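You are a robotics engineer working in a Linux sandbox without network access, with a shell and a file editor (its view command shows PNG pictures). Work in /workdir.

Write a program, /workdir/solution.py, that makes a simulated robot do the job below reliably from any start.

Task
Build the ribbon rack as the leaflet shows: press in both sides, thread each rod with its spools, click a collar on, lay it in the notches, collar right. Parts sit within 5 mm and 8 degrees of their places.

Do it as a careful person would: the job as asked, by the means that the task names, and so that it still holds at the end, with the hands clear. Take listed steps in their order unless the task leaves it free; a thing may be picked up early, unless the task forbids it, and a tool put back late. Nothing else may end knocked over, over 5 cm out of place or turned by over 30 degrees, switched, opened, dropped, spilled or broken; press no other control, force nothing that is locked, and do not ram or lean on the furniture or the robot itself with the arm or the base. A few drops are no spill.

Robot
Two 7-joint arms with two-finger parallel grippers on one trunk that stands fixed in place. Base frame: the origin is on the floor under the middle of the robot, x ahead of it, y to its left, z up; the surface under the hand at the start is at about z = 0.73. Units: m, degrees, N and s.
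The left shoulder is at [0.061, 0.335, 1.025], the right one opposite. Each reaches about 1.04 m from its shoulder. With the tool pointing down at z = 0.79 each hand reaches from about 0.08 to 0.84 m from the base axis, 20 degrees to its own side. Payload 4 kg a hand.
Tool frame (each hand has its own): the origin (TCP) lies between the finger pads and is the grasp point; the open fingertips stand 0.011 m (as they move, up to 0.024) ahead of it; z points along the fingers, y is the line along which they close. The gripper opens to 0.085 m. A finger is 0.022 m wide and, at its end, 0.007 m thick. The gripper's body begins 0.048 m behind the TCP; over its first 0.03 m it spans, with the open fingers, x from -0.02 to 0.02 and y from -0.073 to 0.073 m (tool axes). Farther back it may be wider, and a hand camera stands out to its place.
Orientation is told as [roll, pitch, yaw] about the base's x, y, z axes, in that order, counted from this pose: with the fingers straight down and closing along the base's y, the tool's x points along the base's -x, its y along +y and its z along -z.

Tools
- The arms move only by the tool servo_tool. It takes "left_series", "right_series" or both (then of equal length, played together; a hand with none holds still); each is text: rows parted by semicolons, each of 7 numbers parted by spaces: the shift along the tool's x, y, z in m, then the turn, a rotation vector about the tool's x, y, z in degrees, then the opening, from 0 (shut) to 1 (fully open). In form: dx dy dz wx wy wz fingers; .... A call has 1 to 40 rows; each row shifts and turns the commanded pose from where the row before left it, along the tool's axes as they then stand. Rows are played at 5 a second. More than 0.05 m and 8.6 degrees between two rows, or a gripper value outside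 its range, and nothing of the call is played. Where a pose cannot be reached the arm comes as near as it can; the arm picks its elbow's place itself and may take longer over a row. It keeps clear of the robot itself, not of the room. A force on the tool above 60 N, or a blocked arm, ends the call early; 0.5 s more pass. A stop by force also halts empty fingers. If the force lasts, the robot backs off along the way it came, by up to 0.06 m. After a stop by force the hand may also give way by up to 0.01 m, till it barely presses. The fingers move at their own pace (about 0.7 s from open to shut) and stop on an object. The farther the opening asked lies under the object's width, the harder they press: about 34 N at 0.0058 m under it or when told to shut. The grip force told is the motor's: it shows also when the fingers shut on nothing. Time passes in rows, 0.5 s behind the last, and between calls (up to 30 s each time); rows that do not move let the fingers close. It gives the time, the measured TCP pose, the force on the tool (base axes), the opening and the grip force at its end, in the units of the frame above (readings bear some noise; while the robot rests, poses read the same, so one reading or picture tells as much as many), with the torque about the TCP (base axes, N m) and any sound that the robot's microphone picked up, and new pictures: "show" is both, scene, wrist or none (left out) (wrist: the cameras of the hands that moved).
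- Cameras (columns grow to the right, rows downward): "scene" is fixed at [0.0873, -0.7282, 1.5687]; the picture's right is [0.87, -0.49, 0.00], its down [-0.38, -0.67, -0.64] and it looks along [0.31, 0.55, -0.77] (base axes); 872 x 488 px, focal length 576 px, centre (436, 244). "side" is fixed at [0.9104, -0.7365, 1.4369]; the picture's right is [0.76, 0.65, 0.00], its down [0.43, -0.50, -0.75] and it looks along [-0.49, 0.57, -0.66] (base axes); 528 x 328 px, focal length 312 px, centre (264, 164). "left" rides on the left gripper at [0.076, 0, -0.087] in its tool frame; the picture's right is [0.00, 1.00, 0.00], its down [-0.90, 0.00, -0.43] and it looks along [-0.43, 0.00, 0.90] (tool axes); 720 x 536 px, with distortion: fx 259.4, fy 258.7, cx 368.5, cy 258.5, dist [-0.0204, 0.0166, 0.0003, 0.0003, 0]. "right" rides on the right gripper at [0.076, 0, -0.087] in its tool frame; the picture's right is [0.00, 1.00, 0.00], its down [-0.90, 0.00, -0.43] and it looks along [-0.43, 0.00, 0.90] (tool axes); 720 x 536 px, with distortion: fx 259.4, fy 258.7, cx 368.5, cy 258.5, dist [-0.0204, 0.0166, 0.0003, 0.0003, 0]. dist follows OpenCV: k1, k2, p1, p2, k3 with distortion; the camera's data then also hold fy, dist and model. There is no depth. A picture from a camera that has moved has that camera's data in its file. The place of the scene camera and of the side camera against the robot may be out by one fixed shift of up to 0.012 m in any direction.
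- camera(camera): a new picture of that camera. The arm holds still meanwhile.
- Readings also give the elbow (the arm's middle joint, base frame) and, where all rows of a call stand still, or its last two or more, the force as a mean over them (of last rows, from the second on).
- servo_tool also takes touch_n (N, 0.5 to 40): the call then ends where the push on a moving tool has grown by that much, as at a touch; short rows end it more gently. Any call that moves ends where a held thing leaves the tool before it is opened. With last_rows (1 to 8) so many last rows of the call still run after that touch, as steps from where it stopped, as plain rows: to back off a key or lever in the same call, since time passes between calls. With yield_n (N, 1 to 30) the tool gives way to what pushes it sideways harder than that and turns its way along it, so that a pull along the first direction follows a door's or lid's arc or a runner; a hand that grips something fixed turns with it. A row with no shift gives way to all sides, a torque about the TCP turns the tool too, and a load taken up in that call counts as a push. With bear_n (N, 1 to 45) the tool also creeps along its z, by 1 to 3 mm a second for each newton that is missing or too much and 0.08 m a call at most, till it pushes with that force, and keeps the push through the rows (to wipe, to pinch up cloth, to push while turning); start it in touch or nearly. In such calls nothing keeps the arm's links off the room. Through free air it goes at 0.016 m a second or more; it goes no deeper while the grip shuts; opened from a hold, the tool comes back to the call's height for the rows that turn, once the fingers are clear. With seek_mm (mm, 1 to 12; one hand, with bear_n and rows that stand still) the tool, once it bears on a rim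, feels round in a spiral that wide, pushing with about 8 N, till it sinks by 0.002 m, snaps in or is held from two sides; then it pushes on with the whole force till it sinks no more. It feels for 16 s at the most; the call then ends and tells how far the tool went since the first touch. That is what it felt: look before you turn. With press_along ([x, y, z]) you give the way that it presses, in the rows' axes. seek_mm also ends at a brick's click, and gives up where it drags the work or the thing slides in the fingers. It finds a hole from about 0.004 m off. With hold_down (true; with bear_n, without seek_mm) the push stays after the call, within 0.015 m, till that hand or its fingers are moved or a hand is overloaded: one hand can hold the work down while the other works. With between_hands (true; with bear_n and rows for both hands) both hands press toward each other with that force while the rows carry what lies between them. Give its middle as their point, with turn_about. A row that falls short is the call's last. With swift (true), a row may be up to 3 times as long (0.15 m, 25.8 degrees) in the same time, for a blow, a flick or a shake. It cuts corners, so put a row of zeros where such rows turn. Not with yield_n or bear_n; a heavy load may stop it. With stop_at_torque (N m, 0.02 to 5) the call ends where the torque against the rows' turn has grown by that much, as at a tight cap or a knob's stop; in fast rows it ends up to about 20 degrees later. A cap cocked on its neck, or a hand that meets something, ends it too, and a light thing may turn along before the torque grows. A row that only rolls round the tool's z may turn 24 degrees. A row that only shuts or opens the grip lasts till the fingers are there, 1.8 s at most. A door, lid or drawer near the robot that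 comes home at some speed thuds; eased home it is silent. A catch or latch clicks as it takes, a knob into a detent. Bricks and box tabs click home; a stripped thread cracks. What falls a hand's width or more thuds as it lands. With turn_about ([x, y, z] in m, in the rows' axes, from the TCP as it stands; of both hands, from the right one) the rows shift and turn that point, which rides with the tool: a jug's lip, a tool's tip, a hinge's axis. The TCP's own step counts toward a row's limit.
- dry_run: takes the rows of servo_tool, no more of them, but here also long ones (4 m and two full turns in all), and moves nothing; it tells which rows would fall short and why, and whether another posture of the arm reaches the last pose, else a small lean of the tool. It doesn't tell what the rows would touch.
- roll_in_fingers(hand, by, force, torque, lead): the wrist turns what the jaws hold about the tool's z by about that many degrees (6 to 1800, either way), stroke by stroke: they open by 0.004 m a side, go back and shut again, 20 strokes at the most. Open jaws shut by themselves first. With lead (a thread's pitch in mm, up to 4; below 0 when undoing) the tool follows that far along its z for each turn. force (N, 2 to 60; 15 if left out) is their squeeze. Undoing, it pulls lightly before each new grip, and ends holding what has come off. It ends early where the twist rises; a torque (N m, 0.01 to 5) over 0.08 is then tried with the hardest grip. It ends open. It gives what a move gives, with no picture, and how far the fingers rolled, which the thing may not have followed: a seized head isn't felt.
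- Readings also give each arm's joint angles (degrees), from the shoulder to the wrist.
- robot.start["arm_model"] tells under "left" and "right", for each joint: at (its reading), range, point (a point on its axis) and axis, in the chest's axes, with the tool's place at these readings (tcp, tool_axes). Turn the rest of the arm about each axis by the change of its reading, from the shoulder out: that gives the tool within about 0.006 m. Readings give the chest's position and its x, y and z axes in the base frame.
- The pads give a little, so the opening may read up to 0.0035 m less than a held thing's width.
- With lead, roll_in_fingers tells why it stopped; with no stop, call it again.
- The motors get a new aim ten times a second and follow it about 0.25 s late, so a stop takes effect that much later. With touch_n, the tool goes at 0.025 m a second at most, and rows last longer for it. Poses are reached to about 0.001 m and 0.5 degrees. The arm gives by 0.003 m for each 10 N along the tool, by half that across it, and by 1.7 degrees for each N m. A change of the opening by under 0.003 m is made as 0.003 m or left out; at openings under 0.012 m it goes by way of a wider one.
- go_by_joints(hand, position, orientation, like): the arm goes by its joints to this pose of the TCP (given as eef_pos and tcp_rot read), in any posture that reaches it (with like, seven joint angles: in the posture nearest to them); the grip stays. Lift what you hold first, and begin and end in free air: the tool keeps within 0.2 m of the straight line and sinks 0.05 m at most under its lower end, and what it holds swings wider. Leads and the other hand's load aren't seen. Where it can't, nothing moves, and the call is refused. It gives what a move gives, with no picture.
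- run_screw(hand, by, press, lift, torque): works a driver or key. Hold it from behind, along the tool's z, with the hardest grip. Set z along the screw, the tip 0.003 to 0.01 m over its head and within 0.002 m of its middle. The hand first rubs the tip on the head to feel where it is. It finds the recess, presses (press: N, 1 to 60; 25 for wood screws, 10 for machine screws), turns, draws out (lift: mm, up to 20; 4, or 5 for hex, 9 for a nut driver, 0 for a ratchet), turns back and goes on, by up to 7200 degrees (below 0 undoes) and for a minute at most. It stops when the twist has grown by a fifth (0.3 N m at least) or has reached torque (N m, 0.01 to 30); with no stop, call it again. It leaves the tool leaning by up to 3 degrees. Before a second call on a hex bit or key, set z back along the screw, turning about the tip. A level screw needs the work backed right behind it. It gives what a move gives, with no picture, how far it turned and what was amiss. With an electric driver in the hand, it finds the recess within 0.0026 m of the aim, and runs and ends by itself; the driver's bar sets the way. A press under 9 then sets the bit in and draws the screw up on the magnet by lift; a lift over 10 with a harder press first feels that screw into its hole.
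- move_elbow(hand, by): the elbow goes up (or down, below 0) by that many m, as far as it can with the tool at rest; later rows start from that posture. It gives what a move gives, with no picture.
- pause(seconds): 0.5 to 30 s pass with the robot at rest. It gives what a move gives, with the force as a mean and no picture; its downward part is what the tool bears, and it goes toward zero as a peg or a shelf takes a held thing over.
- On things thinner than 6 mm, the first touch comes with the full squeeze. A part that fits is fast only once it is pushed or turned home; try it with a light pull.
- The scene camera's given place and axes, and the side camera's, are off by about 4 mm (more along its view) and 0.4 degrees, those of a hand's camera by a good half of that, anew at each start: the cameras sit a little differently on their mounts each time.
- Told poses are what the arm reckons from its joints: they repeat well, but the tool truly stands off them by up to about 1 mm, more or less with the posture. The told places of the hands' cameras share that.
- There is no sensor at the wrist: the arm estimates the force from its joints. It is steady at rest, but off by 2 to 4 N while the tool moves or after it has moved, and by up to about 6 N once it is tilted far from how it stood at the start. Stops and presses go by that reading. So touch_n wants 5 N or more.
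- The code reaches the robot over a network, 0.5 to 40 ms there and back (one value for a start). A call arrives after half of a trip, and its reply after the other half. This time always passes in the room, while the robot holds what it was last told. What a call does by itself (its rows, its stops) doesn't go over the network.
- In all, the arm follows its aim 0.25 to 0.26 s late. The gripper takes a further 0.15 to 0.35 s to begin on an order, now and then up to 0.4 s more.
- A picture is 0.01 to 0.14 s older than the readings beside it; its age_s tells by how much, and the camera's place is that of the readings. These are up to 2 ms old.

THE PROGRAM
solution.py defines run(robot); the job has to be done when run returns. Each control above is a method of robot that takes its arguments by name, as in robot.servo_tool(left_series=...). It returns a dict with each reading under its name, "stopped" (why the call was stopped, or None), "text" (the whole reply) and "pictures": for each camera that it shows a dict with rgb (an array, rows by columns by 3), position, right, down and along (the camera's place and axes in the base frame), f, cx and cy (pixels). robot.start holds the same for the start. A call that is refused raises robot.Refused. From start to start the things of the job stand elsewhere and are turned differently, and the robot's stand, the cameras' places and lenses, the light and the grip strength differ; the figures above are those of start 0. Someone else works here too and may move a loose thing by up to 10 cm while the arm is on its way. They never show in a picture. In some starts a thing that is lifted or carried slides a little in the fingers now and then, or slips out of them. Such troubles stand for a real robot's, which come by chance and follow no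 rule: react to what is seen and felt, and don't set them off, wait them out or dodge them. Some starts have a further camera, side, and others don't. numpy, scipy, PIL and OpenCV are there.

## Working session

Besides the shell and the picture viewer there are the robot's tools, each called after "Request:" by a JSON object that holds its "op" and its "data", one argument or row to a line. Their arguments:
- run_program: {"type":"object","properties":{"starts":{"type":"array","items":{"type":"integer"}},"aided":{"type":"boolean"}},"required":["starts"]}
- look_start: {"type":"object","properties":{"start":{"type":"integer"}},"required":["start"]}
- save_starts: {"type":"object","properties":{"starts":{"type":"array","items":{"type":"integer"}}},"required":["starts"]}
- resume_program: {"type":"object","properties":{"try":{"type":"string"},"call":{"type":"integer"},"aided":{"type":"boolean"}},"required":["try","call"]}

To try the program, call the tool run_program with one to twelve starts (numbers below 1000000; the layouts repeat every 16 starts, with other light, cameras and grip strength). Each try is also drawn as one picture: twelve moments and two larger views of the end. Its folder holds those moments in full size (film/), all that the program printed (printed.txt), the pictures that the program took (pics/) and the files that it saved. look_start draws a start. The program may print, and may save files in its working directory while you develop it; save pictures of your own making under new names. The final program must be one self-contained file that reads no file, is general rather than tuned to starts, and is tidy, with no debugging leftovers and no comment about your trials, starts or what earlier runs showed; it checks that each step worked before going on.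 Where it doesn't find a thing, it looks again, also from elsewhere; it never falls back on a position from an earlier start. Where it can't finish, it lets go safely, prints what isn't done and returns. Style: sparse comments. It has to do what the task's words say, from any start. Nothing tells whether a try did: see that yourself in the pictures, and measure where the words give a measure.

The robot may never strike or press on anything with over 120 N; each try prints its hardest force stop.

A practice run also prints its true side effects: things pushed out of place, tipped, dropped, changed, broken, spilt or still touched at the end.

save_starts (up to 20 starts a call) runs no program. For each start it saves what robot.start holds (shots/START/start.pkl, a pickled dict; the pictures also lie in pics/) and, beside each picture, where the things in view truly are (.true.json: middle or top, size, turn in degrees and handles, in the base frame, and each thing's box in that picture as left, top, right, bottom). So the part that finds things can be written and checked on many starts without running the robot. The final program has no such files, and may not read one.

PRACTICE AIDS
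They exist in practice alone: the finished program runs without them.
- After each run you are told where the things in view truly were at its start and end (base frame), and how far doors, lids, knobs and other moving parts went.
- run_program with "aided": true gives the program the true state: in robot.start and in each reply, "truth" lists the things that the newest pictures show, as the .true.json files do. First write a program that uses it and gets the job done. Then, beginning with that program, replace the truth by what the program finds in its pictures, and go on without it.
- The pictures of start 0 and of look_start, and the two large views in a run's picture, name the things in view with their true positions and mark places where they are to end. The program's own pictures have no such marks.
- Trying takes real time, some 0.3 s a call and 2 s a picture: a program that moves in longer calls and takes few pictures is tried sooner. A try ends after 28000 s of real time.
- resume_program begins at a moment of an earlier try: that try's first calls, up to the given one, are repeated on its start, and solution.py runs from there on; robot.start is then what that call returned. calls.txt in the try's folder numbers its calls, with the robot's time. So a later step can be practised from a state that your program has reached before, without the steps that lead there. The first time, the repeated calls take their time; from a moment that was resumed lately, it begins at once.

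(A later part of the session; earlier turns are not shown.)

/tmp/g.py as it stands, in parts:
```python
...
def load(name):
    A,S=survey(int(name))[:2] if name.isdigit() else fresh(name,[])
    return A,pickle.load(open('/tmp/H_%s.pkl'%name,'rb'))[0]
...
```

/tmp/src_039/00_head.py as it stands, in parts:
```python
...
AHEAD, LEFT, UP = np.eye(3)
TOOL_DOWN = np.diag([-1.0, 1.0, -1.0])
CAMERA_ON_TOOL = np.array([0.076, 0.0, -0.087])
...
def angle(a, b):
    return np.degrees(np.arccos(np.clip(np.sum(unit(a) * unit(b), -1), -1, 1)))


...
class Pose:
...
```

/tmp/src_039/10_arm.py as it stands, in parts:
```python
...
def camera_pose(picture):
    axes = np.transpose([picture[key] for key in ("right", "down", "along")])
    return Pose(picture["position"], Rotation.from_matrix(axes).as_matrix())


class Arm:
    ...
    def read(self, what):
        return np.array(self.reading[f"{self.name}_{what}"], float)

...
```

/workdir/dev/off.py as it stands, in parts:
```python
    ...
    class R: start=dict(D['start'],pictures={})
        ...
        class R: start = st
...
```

View /workdir/v/ends.png

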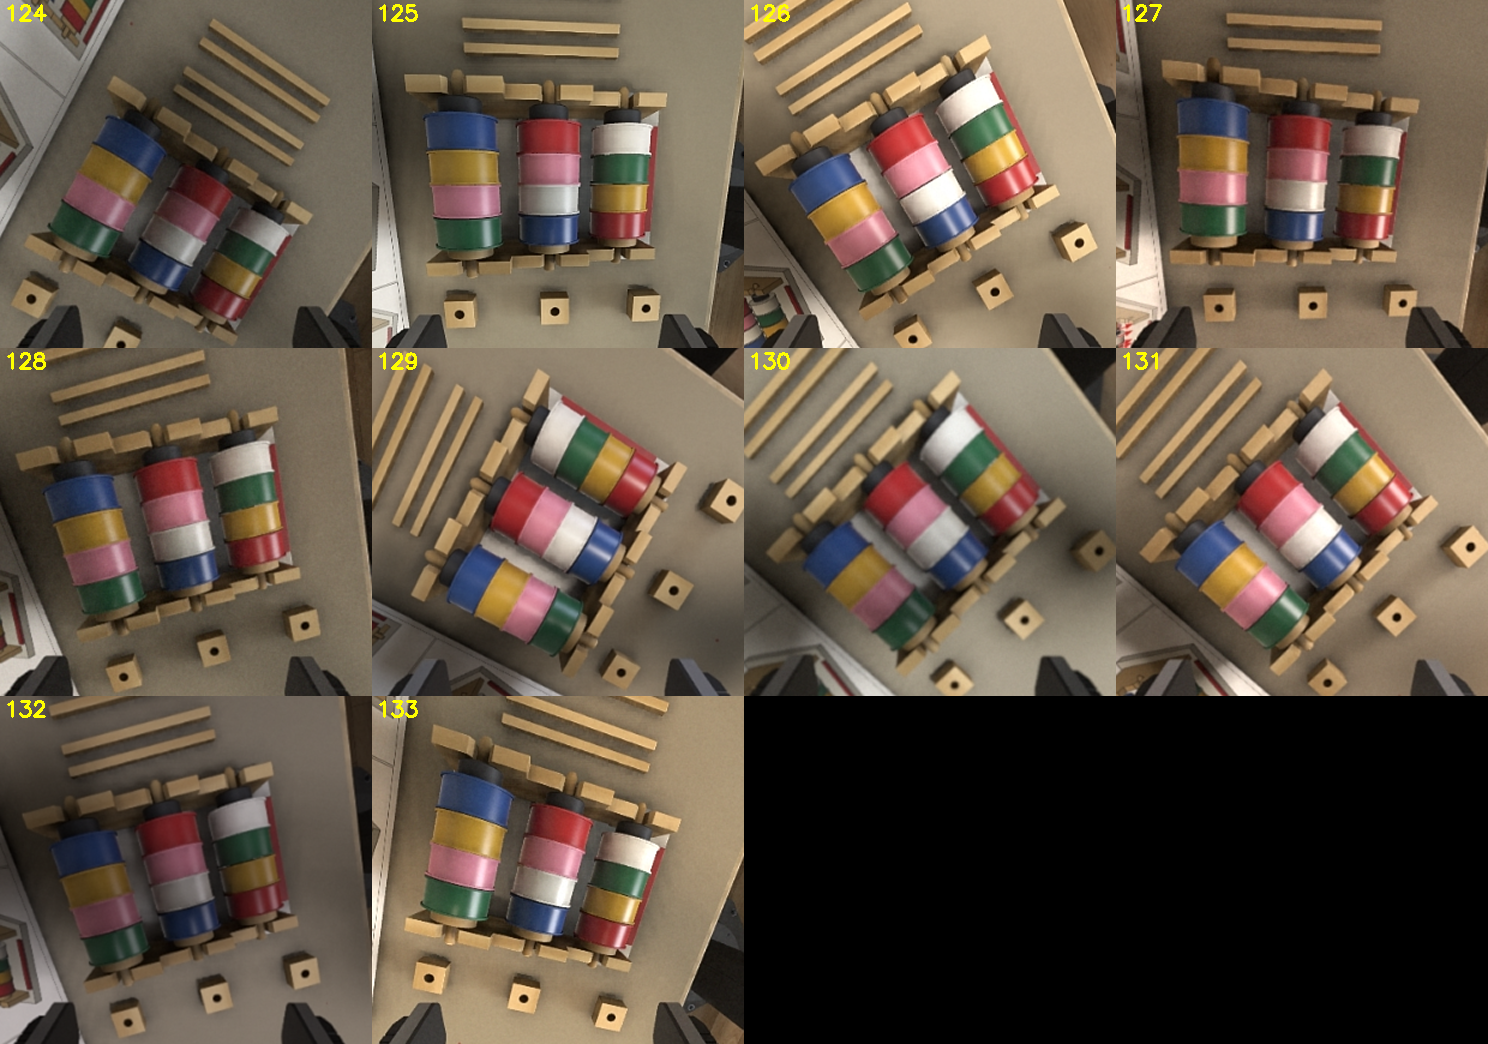

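Request:
{"op": "run_program", "data": {
  "starts": [134,135,136,137,138,139,140,141,142,143]
}}

```text
start 134: the program ran to its end; ended at 2089 s after 1055 calls; force stops 1, the hardest at 989 N; side effects: rr collar1 on the floor; rr rod2 on the floor; rr spool20 on the floor; picture: runs/041_start134/film.png
truly, at the start (base frame, m): spool rod middle [0.652, 0.13, 0.751], turned -92.0 degrees; red ribbon spool middle [0.664, -0.3, 0.75], turned -90.0 degrees; gold ribbon spool middle [0.664, 0.305, 0.75], turned -90.0 degrees; green ribbon spool middle [0.718, -0.48, 0.75], turned -159.0 degrees; white ribbon spool middle [0.759, 0.22, 0.75], turned -90.0 degrees; spool rod middle [0.669, 0.085, 0.815], turned -90.0 degrees; blue ribbon spool middle [0.579, 0.231, 0.75], turned -66.0 degrees; white ribbon spool middle [0.542, -0.441, 0.75], turned -162.0 degrees; pink ribbon spool middle [0.569, 0.305, 0.75], turned -90.0 degrees; red ribbon spool middle [0.863, 0.249, 0.75], turned -106.0 degrees; spool rod middle [0.777, -0.003, 0.763], turned 0.0 degrees; green ribbon spool middle [0.664, 0.22, 0.75], turned -90.0 degrees; pink ribbon spool middle [0.569, -0.3, 0.75], turned -90.0 degrees; gold ribbon spool middle [0.826, -0.434, 0.75], turned -65.0 degrees; blue ribbon spool middle [0.735, -0.392, 0.75], turned -86.0 degrees; stepped rack side middle [0.679, -0.175, 0.787], turned -90.0 degrees
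truly, at the end (base frame, m): 
Given up (not found: rod). Still to do: click its collar on, lay the front rod in its notches.

start 135: the program ran to its end; ended at 906 s after 496 calls; force stops 0; side effects: none; picture: runs/041_start135/film.png
truly, at the start (base frame, m): spool rod middle [0.468, 0.186, 0.815], turned -92.0 degrees; red ribbon spool middle [0.552, -0.188, 0.75], turned 53.0 degrees; gold ribbon spool middle [0.564, 0.405, 0.75], turned -90.0 degrees; green ribbon spool middle [0.575, -0.323, 0.75], turned 108.0 degrees; white ribbon spool middle [0.684, 0.336, 0.75], turned 10.0 degrees; spool rod middle [0.474, 0.148, 0.751], turned -55.0 degrees; blue ribbon spool middle [0.485, 0.359, 0.75], turned -113.0 degrees; white ribbon spool middle [0.453, -0.358, 0.75], turned -98.0 degrees; pink ribbon spool middle [0.448, 0.445, 0.75], turned 29.0 degrees; red ribbon spool middle [0.705, 0.482, 0.75], turned 142.0 degrees; spool rod middle [0.669, 0.185, 0.815], turned -90.0 degrees; green ribbon spool middle [0.564, 0.32, 0.75], turned -90.0 degrees; pink ribbon spool middle [0.423, -0.182, 0.75], turned -164.0 degrees; gold ribbon spool middle [0.698, -0.317, 0.75], turned -152.0 degrees; blue ribbon spool middle [0.659, -0.2, 0.75], turned -90.0 degrees; stepped rack side middle [0.579, -0.075, 0.787], turned -90.0 degrees
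truly, at the end (base frame, m): spool rod middle [0.642, 0.048, 0.829], turned -1.0 degrees; red ribbon spool middle [0.519, 0.085, 0.796], turned -180.0 degrees; gold ribbon spool middle [0.519, 0.063, 0.796], turned 179.0 degrees; green ribbon spool middle [0.642, 0.084, 0.828], turned -1.0 degrees; white ribbon spool middle [0.581, 0.06, 0.812], turned -1.0 degrees; spool rod middle [0.58, 0.048, 0.813], turned 179.0 degrees; blue ribbon spool middle [0.581, 0.083, 0.812], turned -1.0 degrees; white ribbon spool middle [0.518, 0.018, 0.796], turned -1.0 degrees; pink ribbon spool middle [0.58, 0.039, 0.812], turned -1.0 degrees; red ribbon spool middle [0.579, 0.017, 0.812], turned 179.0 degrees; spool rod middle [0.519, 0.049, 0.797], turned -1.0 degrees; green ribbon spool middle [0.519, 0.04, 0.796], turned 179.0 degrees; pink ribbon spool middle [0.642, 0.062, 0.828], turned -1.0 degrees; gold ribbon spool middle [0.641, 0.039, 0.828], turned -1.0 degrees; blue ribbon spool middle [0.641, 0.017, 0.828], turned 179.0 degrees; stepped rack side middle [0.581, 0.111, 0.795], turned -91.0 degrees

start 136: the program ran to its end; ended at 971 s after 548 calls; force stops 0; side effects: none; picture: runs/041_start136/film.png
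truly, at the start (base frame, m): spool rod middle [0.565, 0.102, 0.758], turned -112.0 degrees; red ribbon spool middle [0.564, -0.25, 0.75], turned -90.0 degrees; gold ribbon spool middle [0.564, 0.355, 0.75], turned -90.0 degrees; green ribbon spool middle [0.558, -0.376, 0.75], turned -169.0 degrees; white ribbon spool middle [0.703, 0.285, 0.75], turned 96.0 degrees; spool rod middle [0.569, 0.135, 0.815], turned -89.0 degrees; blue ribbon spool middle [0.469, 0.27, 0.75], turned -90.0 degrees; white ribbon spool middle [0.433, -0.324, 0.75], turned 117.0 degrees; pink ribbon spool middle [0.435, 0.343, 0.75], turned 35.0 degrees; red ribbon spool middle [0.733, 0.356, 0.75], turned 89.0 degrees; spool rod middle [0.669, 0.135, 0.815], turned -90.0 degrees; green ribbon spool middle [0.563, 0.257, 0.75], turned -7.0 degrees; pink ribbon spool middle [0.434, -0.244, 0.75], turned 11.0 degrees; gold ribbon spool middle [0.635, -0.404, 0.75], turned -74.0 degrees; blue ribbon spool middle [0.691, -0.242, 0.75], turned 1.0 degrees; stepped rack side middle [0.579, -0.125, 0.787], turned -90.0 degrees
truly, at the end (base frame, m): spool rod middle [0.641, 0.001, 0.829], turned 179.0 degrees; red ribbon spool middle [0.516, 0.037, 0.796], turned -1.0 degrees; gold ribbon spool middle [0.64, -0.009, 0.828], turned -1.0 degrees; green ribbon spool middle [0.516, -0.008, 0.796], turned 179.0 degrees; white ribbon spool middle [0.578, 0.013, 0.812], turned 179.0 degrees; spool rod middle [0.578, 0.001, 0.813], turned -1.0 degrees; blue ribbon spool middle [0.578, 0.036, 0.812], turned -1.0 degrees; white ribbon spool middle [0.516, -0.03, 0.796], turned 179.0 degrees; pink ribbon spool middle [0.578, -0.009, 0.812], turned 179.0 degrees; red ribbon spool middle [0.578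, -0.031, 0.812], turned 179.0 degrees; spool rod middle [0.516, 0.001, 0.797], turned -1.0 degrees; green ribbon spool middle [0.641, 0.036, 0.828], turned 179.0 degrees; pink ribbon spool middle [0.641, 0.014, 0.828], turned 179.0 degrees; gold ribbon spool middle [0.516, 0.015, 0.796], turned 0.0 degrees; blue ribbon spool middle [0.64, -0.031, 0.828], turned 179.0 degrees; stepped rack side middle [0.578, 0.063, 0.795], turned -91.0 degrees

start 137: the program ran to its end; ended at 928 s after 508 calls; force stops 0; side effects: none; picture: runs/041_start137/film.png
truly, at the start (base frame, m): spool rod middle [0.512, 0.288, 0.751], turned 156.0 degrees; red ribbon spool middle [0.617, -0.216, 0.75], turned -160.0 degrees; gold ribbon spool middle [0.614, 0.405, 0.75], turned -90.0 degrees; green ribbon spool middle [0.645, -0.358, 0.75], turned 129.0 degrees; white ribbon spool middle [0.727, 0.356, 0.75], turned 101.0 degrees; spool rod middle [0.619, 0.185, 0.815], turned -89.0 degrees; blue ribbon spool middle [0.491, 0.327, 0.75], turned 11.0 degrees; white ribbon spool middle [0.555, -0.383, 0.75], turned 32.0 degrees; pink ribbon spool middle [0.519, 0.405, 0.75], turned -90.0 degrees; red ribbon spool middle [0.708, 0.444, 0.75], turned 55.0 degrees; spool rod middle [0.634, 0.229, 0.751], turned 76.0 degrees; green ribbon spool middle [0.614, 0.32, 0.75], turned -90.0 degrees; pink ribbon spool middle [0.519, -0.2, 0.75], turned -90.0 degrees; gold ribbon spool middle [0.768, -0.344, 0.75], turned -50.0 degrees; blue ribbon spool middle [0.799, -0.209, 0.75], turned 46.0 degrees; stepped rack side middle [0.629, -0.075, 0.787], turned -90.0 degrees
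truly, at the end (base frame, m): spool rod middle [0.569, 0.05, 0.797], turned -180.0 degrees; red ribbon spool middle [0.569, 0.085, 0.796], turned -180.0 degrees; gold ribbon spool middle [0.692, 0.041, 0.828], turned 0.0 degrees; green ribbon spool middle [0.692, 0.086, 0.828], turned 0.0 degrees; white ribbon spool middle [0.631, 0.062, 0.812], turned -180.0 degrees; spool rod middle [0.631, 0.05, 0.813], turned 0.0 degrees; blue ribbon spool middle [0.631, 0.085, 0.812], turned 0.0 degrees; white ribbon spool middle [0.569, 0.018, 0.796], turned -180.0 degrees; pink ribbon spool middle [0.63, 0.04, 0.812], turned 0.0 degrees; red ribbon spool middle [0.631, 0.018, 0.812], turned 0.0 degrees; spool rod middle [0.692, 0.051, 0.829], turned -180.0 degrees; green ribbon spool middle [0.569, 0.04, 0.796], turned -180.0 degrees; pink ribbon spool middle [0.692, 0.063, 0.828], turned 0.0 degrees; gold ribbon spool middle [0.569, 0.063, 0.796], turned 0.0 degrees; blue ribbon spool middle [0.692, 0.019, 0.828], turned 180.0 degrees; stepped rack side middle [0.63, 0.111, 0.795], turned -90.0 degrees

start 138: the program ran to its end; ended at 860 s after 476 calls; force stops 0; side effects: none; picture: runs/041_start138/film.png
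truly, at the start (base frame, m): spool rod middle [0.419, -0.015, 0.815], turned -90.0 degrees; red ribbon spool middle [0.491, -0.385, 0.75], turned 152.0 degrees; gold ribbon spool middle [0.514, 0.205, 0.75], turned -90.0 degrees; green ribbon spool middle [0.562, -0.568, 0.75], turned 75.0 degrees; white ribbon spool middle [0.663, 0.129, 0.75], turned 143.0 degrees; spool rod middle [0.519, -0.014, 0.815], turned -94.0 degrees; blue ribbon spool middle [0.431, 0.109, 0.75], turned -179.0 degrees; white ribbon spool middle [0.459, -0.507, 0.75], turned -78.0 degrees; pink ribbon spool middle [0.409, 0.276, 0.75], turned 160.0 degrees; red ribbon spool middle [0.625, 0.287, 0.75], turned -81.0 degrees; spool rod middle [0.513, -0.041, 0.751], turned 70.0 degrees; green ribbon spool middle [0.514, 0.12, 0.75], turned -90.0 degrees; pink ribbon spool middle [0.419, -0.4, 0.75], turned -90.0 degrees; gold ribbon spool middle [0.704, -0.427, 0.75], turned 86.0 degrees; blue ribbon spool middle [0.577, -0.396, 0.75], turned 145.0 degrees; stepped rack side middle [0.529, -0.275, 0.787], turned -90.0 degrees
truly, at the end (base frame, m): spool rod middle [0.594, -0.15, 0.829], turned 180.0 degrees; red ribbon spool middle [0.471, -0.114, 0.796], turned 180.0 degrees; gold ribbon spool middle [0.594, -0.16, 0.828], turned 0.0 degrees; green ribbon spool middle [0.594, -0.115, 0.828], turned 0.0 degrees; white ribbon spool middle [0.533, -0.137, 0.812], turned 180.0 degrees; spool rod middle [0.533, -0.15, 0.813], turned 0.0 degrees; blue ribbon spool middle [0.533, -0.114, 0.812], turned 180.0 degrees; white ribbon spool middle [0.471, -0.181, 0.796], turned 0.0 degrees; pink ribbon spool middle [0.594, -0.137, 0.828], turned 0.0 degrees; red ribbon spool middle [0.533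, -0.181, 0.812], turned 0.0 degrees; spool rod middle [0.471, -0.149, 0.797], turned 0.0 degrees; green ribbon spool middle [0.471, -0.159, 0.796], turned 180.0 degrees; pink ribbon spool middle [0.533, -0.159, 0.812], turned 0.0 degrees; gold ribbon spool middle [0.471, -0.136, 0.796], turned 180.0 degrees; blue ribbon spool middle [0.594, -0.182, 0.828], turned 0.0 degrees; stepped rack side middle [0.533, -0.088, 0.795], turned -90.0 degrees

start 139: the program ran to its end; ended at 838 s after 467 calls; force stops 0; side effects: none; picture: runs/041_start139/film.png
truly, at the start (base frame, m): spool rod middle [0.469, 0.035, 0.815], turned -90.0 degrees; red ribbon spool middle [0.541, -0.338, 0.75], turned 157.0 degrees; gold ribbon spool middle [0.564, 0.255, 0.75], turned -90.0 degrees; green ribbon spool middle [0.553, -0.447, 0.75], turned -33.0 degrees; white ribbon spool middle [0.659, 0.17, 0.75], turned -90.0 degrees; spool rod middle [0.569, 0.035, 0.815], turned -90.0 degrees; blue ribbon spool middle [0.489, 0.188, 0.75], turned -99.0 degrees; white ribbon spool middle [0.435, -0.516, 0.75], turned 11.0 degrees; pink ribbon spool middle [0.469, 0.255, 0.75], turned -90.0 degrees; red ribbon spool middle [0.71, 0.344, 0.749], turned -159.0 degrees; spool rod middle [0.636, 0.04, 0.811], turned -93.0 degrees; green ribbon spool middle [0.564, 0.17, 0.75], turned -90.0 degrees; pink ribbon spool middle [0.435, -0.409, 0.75], turned 16.0 degrees; gold ribbon spool middle [0.688, -0.448, 0.75], turned 122.0 degrees; blue ribbon spool middle [0.633, -0.355, 0.75], turned -135.0 degrees; stepped rack side middle [0.579, -0.225, 0.787], turned -90.0 degrees
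truly, at the end (base frame, m): spool rod middle [0.642, -0.099, 0.829], turned -180.0 degrees; red ribbon spool middle [0.518, -0.064, 0.796], turned -180.0 degrees; gold ribbon spool middle [0.518, -0.086, 0.796], turned 0.0 degrees; green ribbon spool middle [0.519, -0.109, 0.796], turned 0.0 degrees; white ribbon spool middle [0.58, -0.086, 0.812], turned 0.0 degrees; spool rod middle [0.58, -0.099, 0.813], turned 0.0 degrees; blue ribbon spool middle [0.642, -0.131, 0.828], turned 0.0 degrees; white ribbon spool middle [0.519, -0.131, 0.796], turned -180.0 degrees; pink ribbon spool middle [0.643, -0.086, 0.828], turned -180.0 degrees; red ribbon spool middle [0.58, -0.13, 0.812], turned 180.0 degrees; spool rod middle [0.519, -0.099, 0.797], turned 0.0 degrees; green ribbon spool middle [0.642, -0.063, 0.828], turned 0.0 degrees; pink ribbon spool middle [0.58, -0.108, 0.812], turned 180.0 degrees; gold ribbon spool middle [0.642, -0.108, 0.828], turned 0.0 degrees; blue ribbon spool middle [0.581, -0.063, 0.812], turned 0.0 degrees; stepped rack side middle [0.58, -0.038, 0.795], turned -90.0 degrees

start 140: the program ran to its end; ended at 854 s after 484 calls; force stops 0; side effects: none; picture: runs/041_start140/film.png
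truly, at the start (base frame, m): spool rod middle [0.519, -0.015, 0.815], turned -90.0 degrees; red ribbon spool middle [0.571, -0.406, 0.75], turned -55.0 degrees; gold ribbon spool middle [0.614, 0.205, 0.75], turned -90.0 degrees; green ribbon spool middle [0.596, -0.533, 0.75], turned -47.0 degrees; white ribbon spool middle [0.761, 0.13, 0.75], turned 64.0 degrees; spool rod middle [0.715, -0.044, 0.751], turned -126.0 degrees; blue ribbon spool middle [0.525, 0.166, 0.75], turned 47.0 degrees; white ribbon spool middle [0.51, -0.554, 0.75], turned -178.0 degrees; pink ribbon spool middle [0.499, 0.261, 0.75], turned 59.0 degrees; red ribbon spool middle [0.72, 0.228, 0.75], turned 95.0 degrees; spool rod middle [0.719, -0.015, 0.815], turned -90.0 degrees; green ribbon spool middle [0.614, 0.12, 0.75], turned -90.0 degrees; pink ribbon spool middle [0.452, -0.389, 0.75], turned 92.0 degrees; gold ribbon spool middle [0.712, -0.572, 0.75], turned 5.0 degrees; blue ribbon spool middle [0.709, -0.4, 0.75], turned -90.0 degrees; stepped rack side middle [0.629, -0.275, 0.787], turned -90.0 degrees
truly, at the end (base frame, m): spool rod middle [0.693, -0.15, 0.829], turned 180.0 degrees; red ribbon spool middle [0.569, -0.112, 0.796], turned 0.0 degrees; gold ribbon spool middle [0.693, -0.158, 0.828], turned 180.0 degrees; green ribbon spool middle [0.693, -0.114, 0.828], turned 0.0 degrees; white ribbon spool middle [0.631, -0.136, 0.812], turned 0.0 degrees; spool rod middle [0.631, -0.149, 0.813], turned 0.0 degrees; blue ribbon spool middle [0.693, -0.181, 0.828], turned 0.0 degrees; white ribbon spool middle [0.568, -0.18, 0.796], turned 0.0 degrees; pink ribbon spool middle [0.692, -0.136, 0.828], turned 0.0 degrees; red ribbon spool middle [0.631, -0.181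, 0.812], turned 180.0 degrees; spool rod middle [0.569, -0.148, 0.797], turned 0.0 degrees; green ribbon spool middle [0.569, -0.157, 0.796], turned 0.0 degrees; pink ribbon spool middle [0.63, -0.159, 0.812], turned 0.0 degrees; gold ribbon spool middle [0.569, -0.135, 0.796], turned -179.0 degrees; blue ribbon spool middle [0.631, -0.114, 0.812], turned 0.0 degrees; stepped rack side middle [0.63, -0.088, 0.795], turned -90.0 degrees

start 141: the program ran to its end; ended at 886 s after 489 calls; force stops 0; side effects: none; picture: runs/041_start141/film.png
truly, at the start (base frame, m): spool rod middle [0.511, 0.018, 0.811], turned 65.0 degrees; red ribbon spool middle [0.564, -0.35, 0.75], turned -90.0 degrees; gold ribbon spool middle [0.564, 0.255, 0.75], turned -90.0 degrees; green ribbon spool middle [0.541, -0.426, 0.75], turned -124.0 degrees; white ribbon spool middle [0.74, 0.197, 0.75], turned -136.0 degrees; spool rod middle [0.569, 0.035, 0.815], turned -90.0 degrees; blue ribbon spool middle [0.469, 0.17, 0.75], turned -90.0 degrees; white ribbon spool middle [0.419, -0.463, 0.75], turned -19.0 degrees; pink ribbon spool middle [0.466, 0.348, 0.748], turned -174.0 degrees; red ribbon spool middle [0.703, 0.331, 0.75], turned -142.0 degrees; spool rod middle [0.669, 0.035, 0.815], turned -90.0 degrees; green ribbon spool middle [0.564, 0.17, 0.75], turned -90.0 degrees; pink ribbon spool middle [0.438, -0.332, 0.75], turned -157.0 degrees; gold ribbon spool middle [0.64, -0.419, 0.75], turned 15.0 degrees; blue ribbon spool middle [0.659, -0.35, 0.75], turned -90.0 degrees; stepped rack side middle [0.579, -0.225, 0.787], turned -90.0 degrees
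truly, at the end (base frame, m): spool rod middle [0.641, -0.099, 0.829], turned -180.0 degrees; red ribbon spool middle [0.517, -0.066, 0.796], turned 0.0 degrees; gold ribbon spool middle [0.641, -0.109, 0.828], turned 0.0 degrees; green ribbon spool middle [0.517, -0.111, 0.796], turned 0.0 degrees; white ribbon spool middle [0.579, -0.087, 0.812], turned -180.0 degrees; spool rod middle [0.579, -0.1, 0.813], turned 0.0 degrees; blue ribbon spool middle [0.641, -0.131, 0.828], turned 0.0 degrees; white ribbon spool middle [0.517, -0.133, 0.796], turned -180.0 degrees; pink ribbon spool middle [0.641, -0.087, 0.828], turned 0.0 degrees; red ribbon spool middle [0.579, -0.132, 0.812], turned -180.0 degrees; spool rod middle [0.517, -0.102, 0.797], turned 0.0 degrees; green ribbon spool middle [0.641, -0.064, 0.828], turned 0.0 degrees; pink ribbon spool middle [0.579, -0.11, 0.812], turned 0.0 degrees; gold ribbon spool middle [0.517, -0.088, 0.796], turned -179.0 degrees; blue ribbon spool middle [0.579, -0.065, 0.812], turned 0.0 degrees; stepped rack side middle [0.578, -0.039, 0.795], turned -90.0 degrees

start 142: the program ran to its end; ended at 885 s after 469 calls; force stops 0; side effects: none; picture: runs/041_start142/film.png
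truly, at the start (base frame, m): spool rod middle [0.446, -0.081, 0.765], turned -138.0 degrees; red ribbon spool middle [0.464, -0.4, 0.75], turned -90.0 degrees; gold ribbon spool middle [0.461, 0.229, 0.75], turned 10.0 degrees; green ribbon spool middle [0.445, -0.561, 0.75], turned 136.0 degrees; white ribbon spool middle [0.668, 0.126, 0.75], turned -178.0 degrees; spool rod middle [0.469, -0.014, 0.815], turned -91.0 degrees; blue ribbon spool middle [0.369, 0.12, 0.75], turned -90.0 degrees; white ribbon spool middle [0.298, -0.474, 0.75], turned -117.0 degrees; pink ribbon spool middle [0.369, 0.205, 0.75], turned -90.0 degrees; red ribbon spool middle [0.565, 0.28, 0.75], turned -123.0 degrees; spool rod middle [0.475, -0.041, 0.766], turned -40.0 degrees; green ribbon spool middle [0.464, 0.12, 0.75], turned -90.0 degrees; pink ribbon spool middle [0.355, -0.386, 0.75], turned -69.0 degrees; gold ribbon spool middle [0.558, -0.57, 0.75], turned -178.0 degrees; blue ribbon spool middle [0.581, -0.393, 0.75], turned -75.0 degrees; stepped rack side middle [0.479, -0.275, 0.787], turned -90.0 degrees
truly, at the end (base frame, m): spool rod middle [0.418, -0.15, 0.797], turned 0.0 degrees; red ribbon spool middle [0.418, -0.115, 0.796], turned 0.0 degrees; gold ribbon spool middle [0.418, -0.137, 0.796], turned 0.0 degrees; green ribbon spool middle [0.419, -0.16, 0.796], turned 180.0 degrees; white ribbon spool middle [0.48, -0.137, 0.812], turned -180.0 degrees; spool rod middle [0.48, -0.15, 0.813], turned 0.0 degrees; blue ribbon spool middle [0.542, -0.182, 0.828], turned 0.0 degrees; white ribbon spool middle [0.418, -0.182, 0.796], turned -180.0 degrees; pink ribbon spool middle [0.542, -0.137, 0.828], turned 0.0 degrees; red ribbon spool middle [0.48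, -0.181, 0.812], turned -180.0 degrees; spool rod middle [0.542, -0.15, 0.829], turned 0.0 degrees; green ribbon spool middle [0.542, -0.114, 0.828], turned 0.0 degrees; pink ribbon spool middle [0.481, -0.16, 0.812], turned 0.0 degrees; gold ribbon spool middle [0.542, -0.159, 0.828], turned 0.0 degrees; blue ribbon spool middle [0.48, -0.114, 0.812], turned 0.0 degrees; stepped rack side middle [0.48, -0.211, 0.795], turned -90.0 degrees

start 143: the program ran to its end; ended at 937 s after 521 calls; force stops 0; side effects: none; picture: runs/041_start143/film.png
truly, at the start (base frame, m): spool rod middle [0.562, 0.132, 0.751], turned -84.0 degrees; red ribbon spool middle [0.563, -0.292, 0.75], turned -6.0 degrees; gold ribbon spool middle [0.564, 0.305, 0.75], turned -90.0 degrees; green ribbon spool middle [0.593, -0.467, 0.75], turned 104.0 degrees; white ribbon spool middle [0.736, 0.225, 0.75], turned -89.0 degrees; spool rod middle [0.666, 0.038, 0.759], turned 75.0 degrees; blue ribbon spool middle [0.469, 0.22, 0.75], turned -90.0 degrees; white ribbon spool middle [0.505, -0.458, 0.75], turned 84.0 degrees; pink ribbon spool middle [0.436, 0.293, 0.75], turned 34.0 degrees; red ribbon spool middle [0.707, 0.319, 0.75], turned 1.0 degrees; spool rod middle [0.669, 0.085, 0.815], turned -90.0 degrees; green ribbon spool middle [0.55, 0.231, 0.75], turned 8.0 degrees; pink ribbon spool middle [0.457, -0.356, 0.75], turned -30.0 degrees; gold ribbon spool middle [0.706, -0.464, 0.75], turned 153.0 degrees; blue ribbon spool middle [0.726, -0.314, 0.75], turned 178.0 degrees; stepped rack side middle [0.579, -0.175, 0.787], turned -90.0 degrees
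truly, at the end (base frame, m): spool rod middle [0.58, -0.049, 0.813], turned 180.0 degrees; red ribbon spool middle [0.519, -0.014, 0.796], turned 0.0 degrees; gold ribbon spool middle [0.643, -0.058, 0.828], turned 0.0 degrees; green ribbon spool middle [0.642, -0.014, 0.828], turned 0.0 degrees; white ribbon spool middle [0.58, -0.036, 0.812], turned 0.0 degrees; spool rod middle [0.643, -0.049, 0.829], turned 0.0 degrees; blue ribbon spool middle [0.58, -0.013, 0.812], turned 0.0 degrees; white ribbon spool middle [0.519, -0.081, 0.796], turned -180.0 degrees; pink ribbon spool middle [0.643, -0.036, 0.828], turned 180.0 degrees; red ribbon spool middle [0.58, -0.08, 0.812], turned 0.0 degrees; spool rod middle [0.519, -0.05, 0.797], turned 0.0 degrees; green ribbon spool middle [0.519, -0.059, 0.796], turned 0.0 degrees; pink ribbon spool middle [0.58, -0.058, 0.812], turned 0.0 degrees; gold ribbon spool middle [0.519, -0.036, 0.796], turned -179.0 degrees; blue ribbon spool middle [0.643, -0.081, 0.828], turned 0.0 degrees; stepped rack side middle [0.58, -0.11, 0.795], turned -90.0 degrees
```

View /workdir/runs/041_start134/film.png

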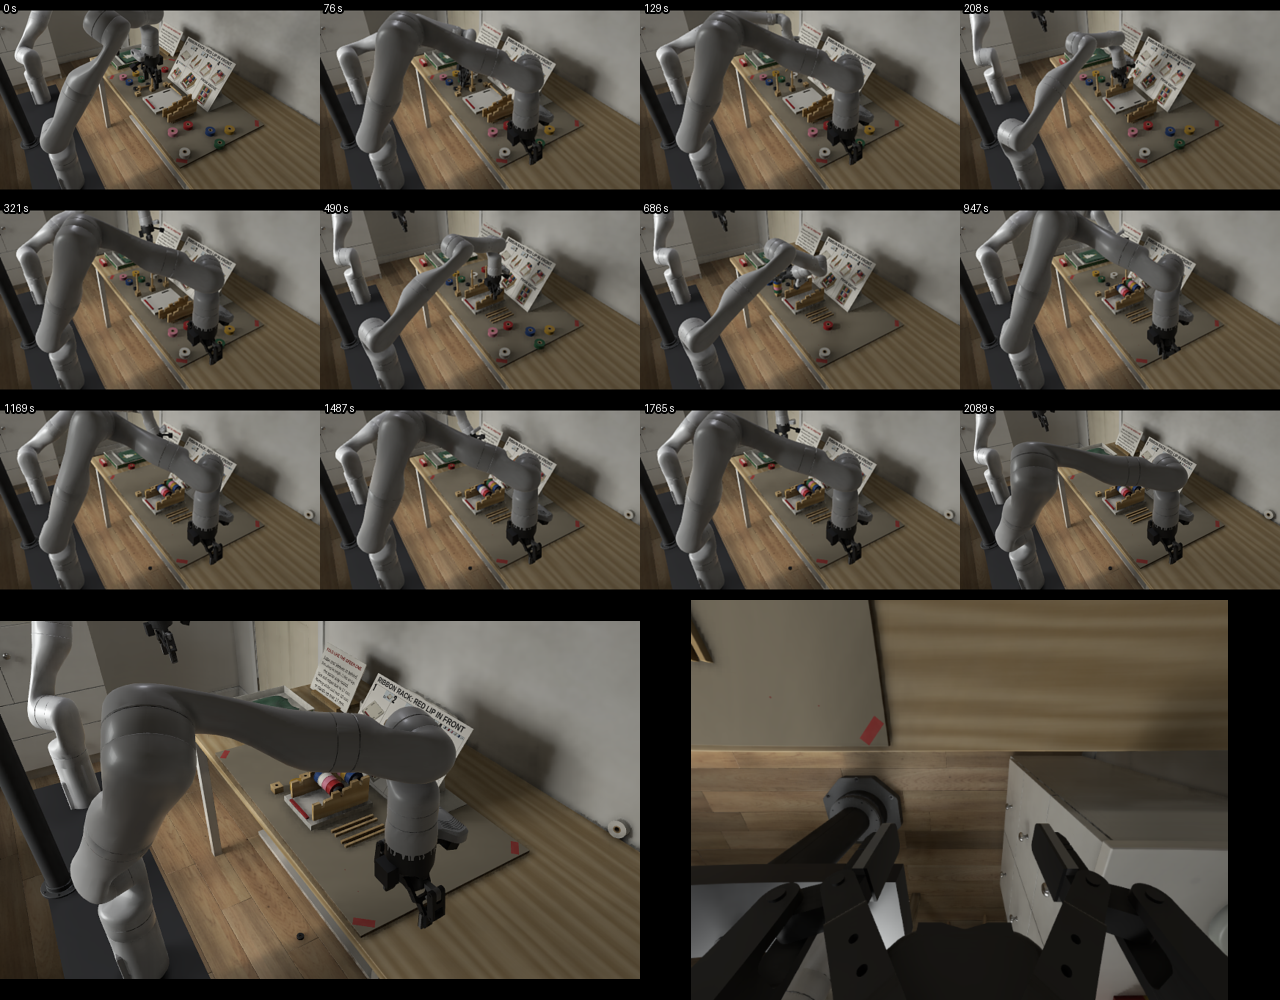

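```bash
cd /workdir; cat runs/041_start134/printed.txt; grep -v "servo_tool$\|dry_run$\|camera$" runs/041_start134/calls.txt | head -20; ls runs/041_start134/film; export OMP_NUM_THREADS=1; cat > /tmp/poses.py <<'E'
exec(open('/workdir/dev/off.py').read())
import json,os
run='/workdir/runs/'+sys.argv[1]; lo,hi=map(float,sys.argv[2:4]); kit=np.array(list(map(float,sys.argv[4:7])))
times=[l.split()[:2] for l in open(run+'/calls.txt') if 'camera' in l]
lens={h:Pose(CAMERA_ON_TOOL,TOOL_DOWN.T@camera_pose(json.load(open(run+'/pics/000_%s.json'%h))).R) for h in('left','right')}
files=[f for f in sorted(glob.glob(run+'/pics/*.json'),key=lambda f:int(os.path.basename(f).split('_')[0])) if not os.path.basename(f).startswith('000')]
for f,t in zip(files,times):
    if lo<float(t[1])<hi:
        tool=camera_pose(json.load(open(f)))@lens[f[:-5].split('_')[-1]].inv; back=-tool.axis
        print(os.path.basename(f)[:-5],*t,((tool.p-kit)*1e3).round(),'az%d tilt%d cam%+.1f'%(np.degrees(np.arctan2(back[1],back[0]))%360,angle(back,UP),tool.R[2,0]))
E
python3 /tmp/poses.py 041_start134 40 1330 0.675 -0.05 0.739 | awk '{printf "%s%s", $0, (NR%2?" || ":"\n")}'
```

```text
Given up (not found: rod). Still to do: click its collar on, lay the front rod in its notches.
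00_0s.png
01_76s.png
02_129s.png
03_208s.png
04_321s.png
05_490s.png
06_686s.png
07_947s.png
08_1169s.png
09_1487s.png
10_1765s.png
11_2089s.png
040_left 34 43.0 [ 30. 198. 253.] az111 tilt14 cam+0.2 || 044_left 37 71.2 [-47. 209.  85.] az45 tilt35 cam-0.4
053_left 44 86.0 [-99. 152.  88.] az67 tilt70 cam+0.9 || 060_left 50 96.0 [-99. 151. 103.] az67 tilt69 cam+0.9
066_left 54 116.0 [80. 95. 92.] az196 tilt18 cam+0.1 || 075_left 61 129.4 [156. 391.  47.] az177 tilt13 cam+0.2
082_left 67 138.4 [154. 396.  80.] az177 tilt13 cam+0.2 || 085_left 70 141.7 [113. 365.  86.] az211 tilt41 cam+0.7
094_left 77 155.2 [ 92. 149. 115.] az102 tilt54 cam-0.8 || 101_left 83 165.2 [ 92. 149. 129.] az102 tilt54 cam-0.8
107_right 88 174.4 [  23. -124.  136.] az180 tilt7 cam+0.1 || 115_right 95 186.0 [ 24.  40. 108.] az179 tilt8 cam+0.1
153_right 130 227.4 [ 22.  42. 105.] az178 tilt8 cam+0.1 || 155_right 132 229.5 [ 21.  41. 111.] az177 tilt4 cam+0.1
198_right 171 277.0 [  26. -125.  105.] az179 tilt4 cam+0.1 || 200_right 173 279.1 [  17. -124.  110.] az357 tilt1 cam-0.0
207_right 179 288.2 [  17. -123.  133.] az8 tilt1 cam-0.0 || 211_right 183 291.6 [  16. -292.  228.] az185 tilt1 cam+0.0
214_right 186 295.8 [ -69. -277.  237.] az216 tilt16 cam+0.0 || 217_right 189 298.9 [-96.  77. 260.] az204 tilt26 cam-0.3
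221_right 192 302.2 [ 25. -13. 198.] az278 tilt40 cam+0.6 || 226_left 197 311.9 [-68. 232. 243.] az164 tilt20 cam-0.3
229_left 200 315.0 [ -0. 412. 222.] az90 tilt15 cam+0.3 || 232_left 203 317.5 [-23. 355. 209.] az95 tilt50 cam+0.8
236_left 206 320.8 [ 40. 213. 237.] az98 tilt18 cam+0.2 || 239_left 209 331.5 [   1. -126.  136.] az179 tilt24 cam+0.4
247_left 216 343.1 [ 13.  40. 109.] az181 tilt24 cam+0.4 || 249_left 218 345.3 [ 12.  39. 114.] az180 tilt20 cam+0.4
325_left 289 444.7 [ 21.  62. 105.] az178 tilt21 cam+0.4 || 330_right 294 453.6 [  26. -174.  137.] az279 tilt0 cam-0.0
338_right 301 464.9 [ 18. -40. 108.] az230 tilt0 cam+0.0 || 360_right 322 491.7 [ 21. -59. 124.] az187 tilt0 cam+0.0
364_right 326 496.9 [  40. -436.   84.] az250 tilt37 cam+0.6 || 371_right 333 512.1 [-88.  78. 184.] az290 tilt37 cam+0.6
378_right 339 526.3 [-105.  131.  186.] az289 tilt38 cam+0.6 || 381_right 342 533.2 [-105. -246.   84.] az100 tilt38 cam+0.6
389_right 349 547.5 [-156.  165.  184.] az149 tilt37 cam+0.6 || 395_right 355 560.7 [-111.  140.  185.] az149 tilt38 cam+0.6
398_right 358 565.3 [ 147. -383.   85.] az140 tilt38 cam+0.6 || 406_right 365 581.3 [-167.  134.  186.] az180 tilt37 cam+0.6
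412_right 371 593.7 [-112.  136.  185.] az179 tilt38 cam+0.6 || 416_right 375 599.4 [  61. -338.   85.] az100 tilt38 cam+0.6
424_right 382 615.0 [-150.  173.  185.] az139 tilt37 cam+0.6 || 430_right 388 626.0 [-111.  139.  184.] az140 tilt38 cam+0.6
435_left 393 636.4 [ 85. 201.  89.] az136 tilt14 cam+0.3 || 443_left 400 648.9 [-138.  174.  188.] az130 tilt14 cam+0.3
449_left 406 658.6 [-107.  137.  184.] az129 tilt17 cam+0.3 || 469_right 425 685.9 [-99. 124. 139.] az293 tilt59 cam-0.9
476_right 432 701.9 [ 61.  -2. 136.] az270 tilt30 cam+0.5 || 482_right 438 713.2 [ 60.  -2. 150.] az270 tilt28 cam+0.5
486_right 442 717.9 [-97. 278.  83.] az259 tilt30 cam+0.5 || 494_right 449 730.0 [ -5.  76. 186.] az270 tilt30 cam+0.5
500_right 455 744.4 [ -6. 134. 186.] az270 tilt31 cam+0.5 || 503_right 458 749.0 [-136. -396.   85.] az249 tilt37 cam+0.6
511_right 465 764.1 [ -4.  76. 183.] az269 tilt37 cam+0.6 || 517_right 471 777.5 [ -5. 132. 185.] az269 tilt38 cam+0.6
520_right 474 780.4 [-106.  351.   83.] az269 tilt37 cam+0.6 || 527_right 481 793.7 [-17.  77. 185.] az259 tilt38 cam+0.6
534_right 487 806.1 [ -6. 132. 185.] az259 tilt37 cam+0.6 || 537_right 490 811.7 [ -13. -246.   84.] az119 tilt38 cam+0.6
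544_right 497 825.2 [-64. 146. 183.] az170 tilt38 cam+0.6 || 550_right 503 836.0 [-10. 137. 185.] az169 tilt38 cam+0.6
553_right 506 839.8 [-93. 197.  86.] az230 tilt14 cam+0.3 || 561_right 513 851.4 [-44. 103. 187.] az220 tilt14 cam+0.3
567_right 519 860.8 [ -8. 134. 184.] az220 tilt17 cam+0.3 || 586_left 538 889.3 [ -3. 146. 140.] az77 tilt70 cam+0.9
594_left 545 903.7 [-11.  -1. 118.] az204 tilt56 cam-0.2 || 600_left 551 915.0 [-52.  -4. 111.] az205 tilt56 cam-0.2
604_left 555 920.5 [185. 302.  84.] az140 tilt37 cam+0.6 || 611_left 562 932.3 [ 66. 186. 186.] az119 tilt38 cam+0.6
618_left 568 946.7 [ 92. 139. 185.] az120 tilt37 cam+0.6 || 621_left 571 949.6 [-12. 358.  82.] az120 tilt38 cam+0.6
628_left 578 961.3 [ 63. 187. 187.] az120 tilt37 cam+0.6 || 634_left 584 974.5 [ 92. 139. 186.] az120 tilt37 cam+0.6
637_left 587 976.9 [-13. 274.  83.] az119 tilt38 cam+0.6 || 644_left 594 988.6 [ 64. 187. 186.] az120 tilt38 cam+0.6
651_left 600 1000.8 [ 93. 139. 185.] az120 tilt38 cam+0.6 || 654_left 603 1004.9 [ 82. 267.  84.] az210 tilt38 cam+0.6
661_left 610 1017.0 [ 39. 115. 185.] az200 tilt38 cam+0.6 || 667_left 616 1028.2 [ 91. 133. 185.] az200 tilt38 cam+0.6
670_left 619 1030.8 [ -4. 200.  86.] az210 tilt14 cam+0.3 || 677_left 626 1041.7 [ 48. 152. 189.] az160 tilt15 cam+0.3
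684_left 632 1051.0 [ 92. 136. 185.] az161 tilt16 cam+0.3 || 708_left 656 1081.7 [ 94. 144. 141.] az102 tilt60 cam+0.9
718_left 666 1098.1 [-35. 314. 329.] az150 tilt13 cam-0.1 || 721_left 669 1100.4 [ 13. 412. 208.] az88 tilt17 cam+0.3
724_left 672 1102.7 [ 18. 312. 189.] az85 tilt46 cam+0.7 || 727_left 675 1106.0 [  4. 217. 259.] az95 tilt10 cam+0.1
733_right 680 1113.0 [ -15. -284.  248.] az67 tilt5 cam-0.1 || 736_right 683 1117.1 [ -92. -265.  265.] az203 tilt18 cam-0.1
739_right 686 1120.2 [-91.  79. 253.] az204 tilt26 cam-0.4 || 742_right 689 1123.9 [ 18. -19. 215.] az276 tilt39 cam+0.6
747_left 694 1162.7 [142. 202. 192.] az155 tilt24 cam+0.1 || 750_left 697 1165.8 [136. 243. 169.] az121 tilt30 cam+0.5
753_left 700 1167.7 [149. 168. 182.] az154 tilt26 cam+0.4 || 757_left 703 1169.4 [122. 201. 188.] az144 tilt23 cam+0.4
760_left 706 1171.3 [107. 132. 185.] az199 tilt24 cam+0.3 || 763_left 709 1204.7 [-134.  306.  242.] az144 tilt37 cam+0.2
766_left 712 1207.2 [ 11. 425. 202.] az86 tilt20 cam+0.3 || 769_left 715 1210.1 [ -2. 354. 198.] az89 tilt51 cam+0.7
772_left 718 1212.6 [  4. 220. 272.] az97 tilt11 cam+0.2 || 777_right 723 1219.5 [ -15. -306.  250.] az66 tilt2 cam-0.0
780_right 726 1223.2 [-104. -241.  252.] az188 tilt20 cam-0.3 || 783_right 729 1226.1 [-71.  49. 253.] az221 tilt26 cam-0.2
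786_right 732 1228.8 [ 21.  13. 193.] az274 tilt35 cam+0.5 || 792_left 737 1267.8 [118. 186. 194.] az159 tilt21 cam-0.1
795_left 740 1271.3 [108. 230. 166.] az118 tilt27 cam+0.4 || 798_left 743 1273.2 [125. 161. 183.] az149 tilt21 cam+0.4
801_left 746 1274.9 [ 96. 207. 188.] az137 tilt22 cam+0.4 || 804_left 749 1276.8 [109. 119. 185.] az184 tilt22 cam+0.2
807_left 752 1310.0 [-41. 252. 229.] az147 tilt16 cam+0.0 || 810_left 755 1312.5 [ -2. 461. 187.] az93 tilt30 cam+0.5
813_left 758 1314.8 [ -3. 369. 173.] az90 tilt57 cam+0.8 || 816_left 761 1317.7 [  6. 237. 270.] az96 tilt14 cam+0.2
821_right 766 1324.3 [ -49. -327.  210.] az212 tilt6 cam+0.1 || 825_right 769 1327.2 [ -83. -311.  247.] az229 tilt22 cam+0.2
```

```bash
cd /workdir; ls runs/041_start134; sed -n 625,672p runs/041_start134/calls.txt | cut -c1-260; wc -l src/*.py
```

```text
calls.txt
film
film.png
pics
printed.txt
solution.py
625 1041.6 s servo_tool
626 1041.7 s camera
627 1044.0 s servo_tool
628 1046.2 s servo_tool
629 1047.9 s servo_tool
630 1049.4 s servo_tool
631 1051.0 s servo_tool
632 1051.0 s camera
633 1052.2 s servo_tool
634 1052.3 s dry_run
635 1053.6 s servo_tool
636 1055.9 s servo_tool
637 1057.1 s servo_tool
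638 1058.2 s servo_tool
639 1059.3 s servo_tool
640 1060.5 s servo_tool
641 1061.6 s servo_tool
642 1062.7 s servo_tool
643 1063.8 s servo_tool
644 1065.0 s servo_tool
645 1066.1 s servo_tool
646 1067.2 s servo_tool
647 1068.4 s servo_tool
648 1069.7 s servo_tool
649 1070.8 s servo_tool
650 1072.0 s servo_tool
651 1073.1 s servo_tool
652 1074.6 s servo_tool
653 1078.1 s servo_tool
654 1078.2 s dry_run
655 1081.7 s servo_tool
656 1081.7 s camera
657 1083.7 s servo_tool
658 1086.1 s servo_tool
659 1087.6 s servo_tool
660 1089.7 s servo_tool
661 1089.8 s dry_run
662 1090.7 s servo_tool
663 1090.8 s dry_run
664 1090.9 s dry_run
665 1098.0 s servo_tool
666 1098.1 s camera
667 1098.2 s dry_run
668 1100.3 s servo_tool
669 1100.4 s camera
670 1100.5 s dry_run
671 1102.6 s servo_tool
672 1102.7 s camera
   240 src/00_head.py
   169 src/10_arm.py
   320 src/20_parts.py
   359 src/30_vision.py
   334 src/40_scene.py
   244 src/50_plan.py
   547 src/60_job.py
  2213 total
```

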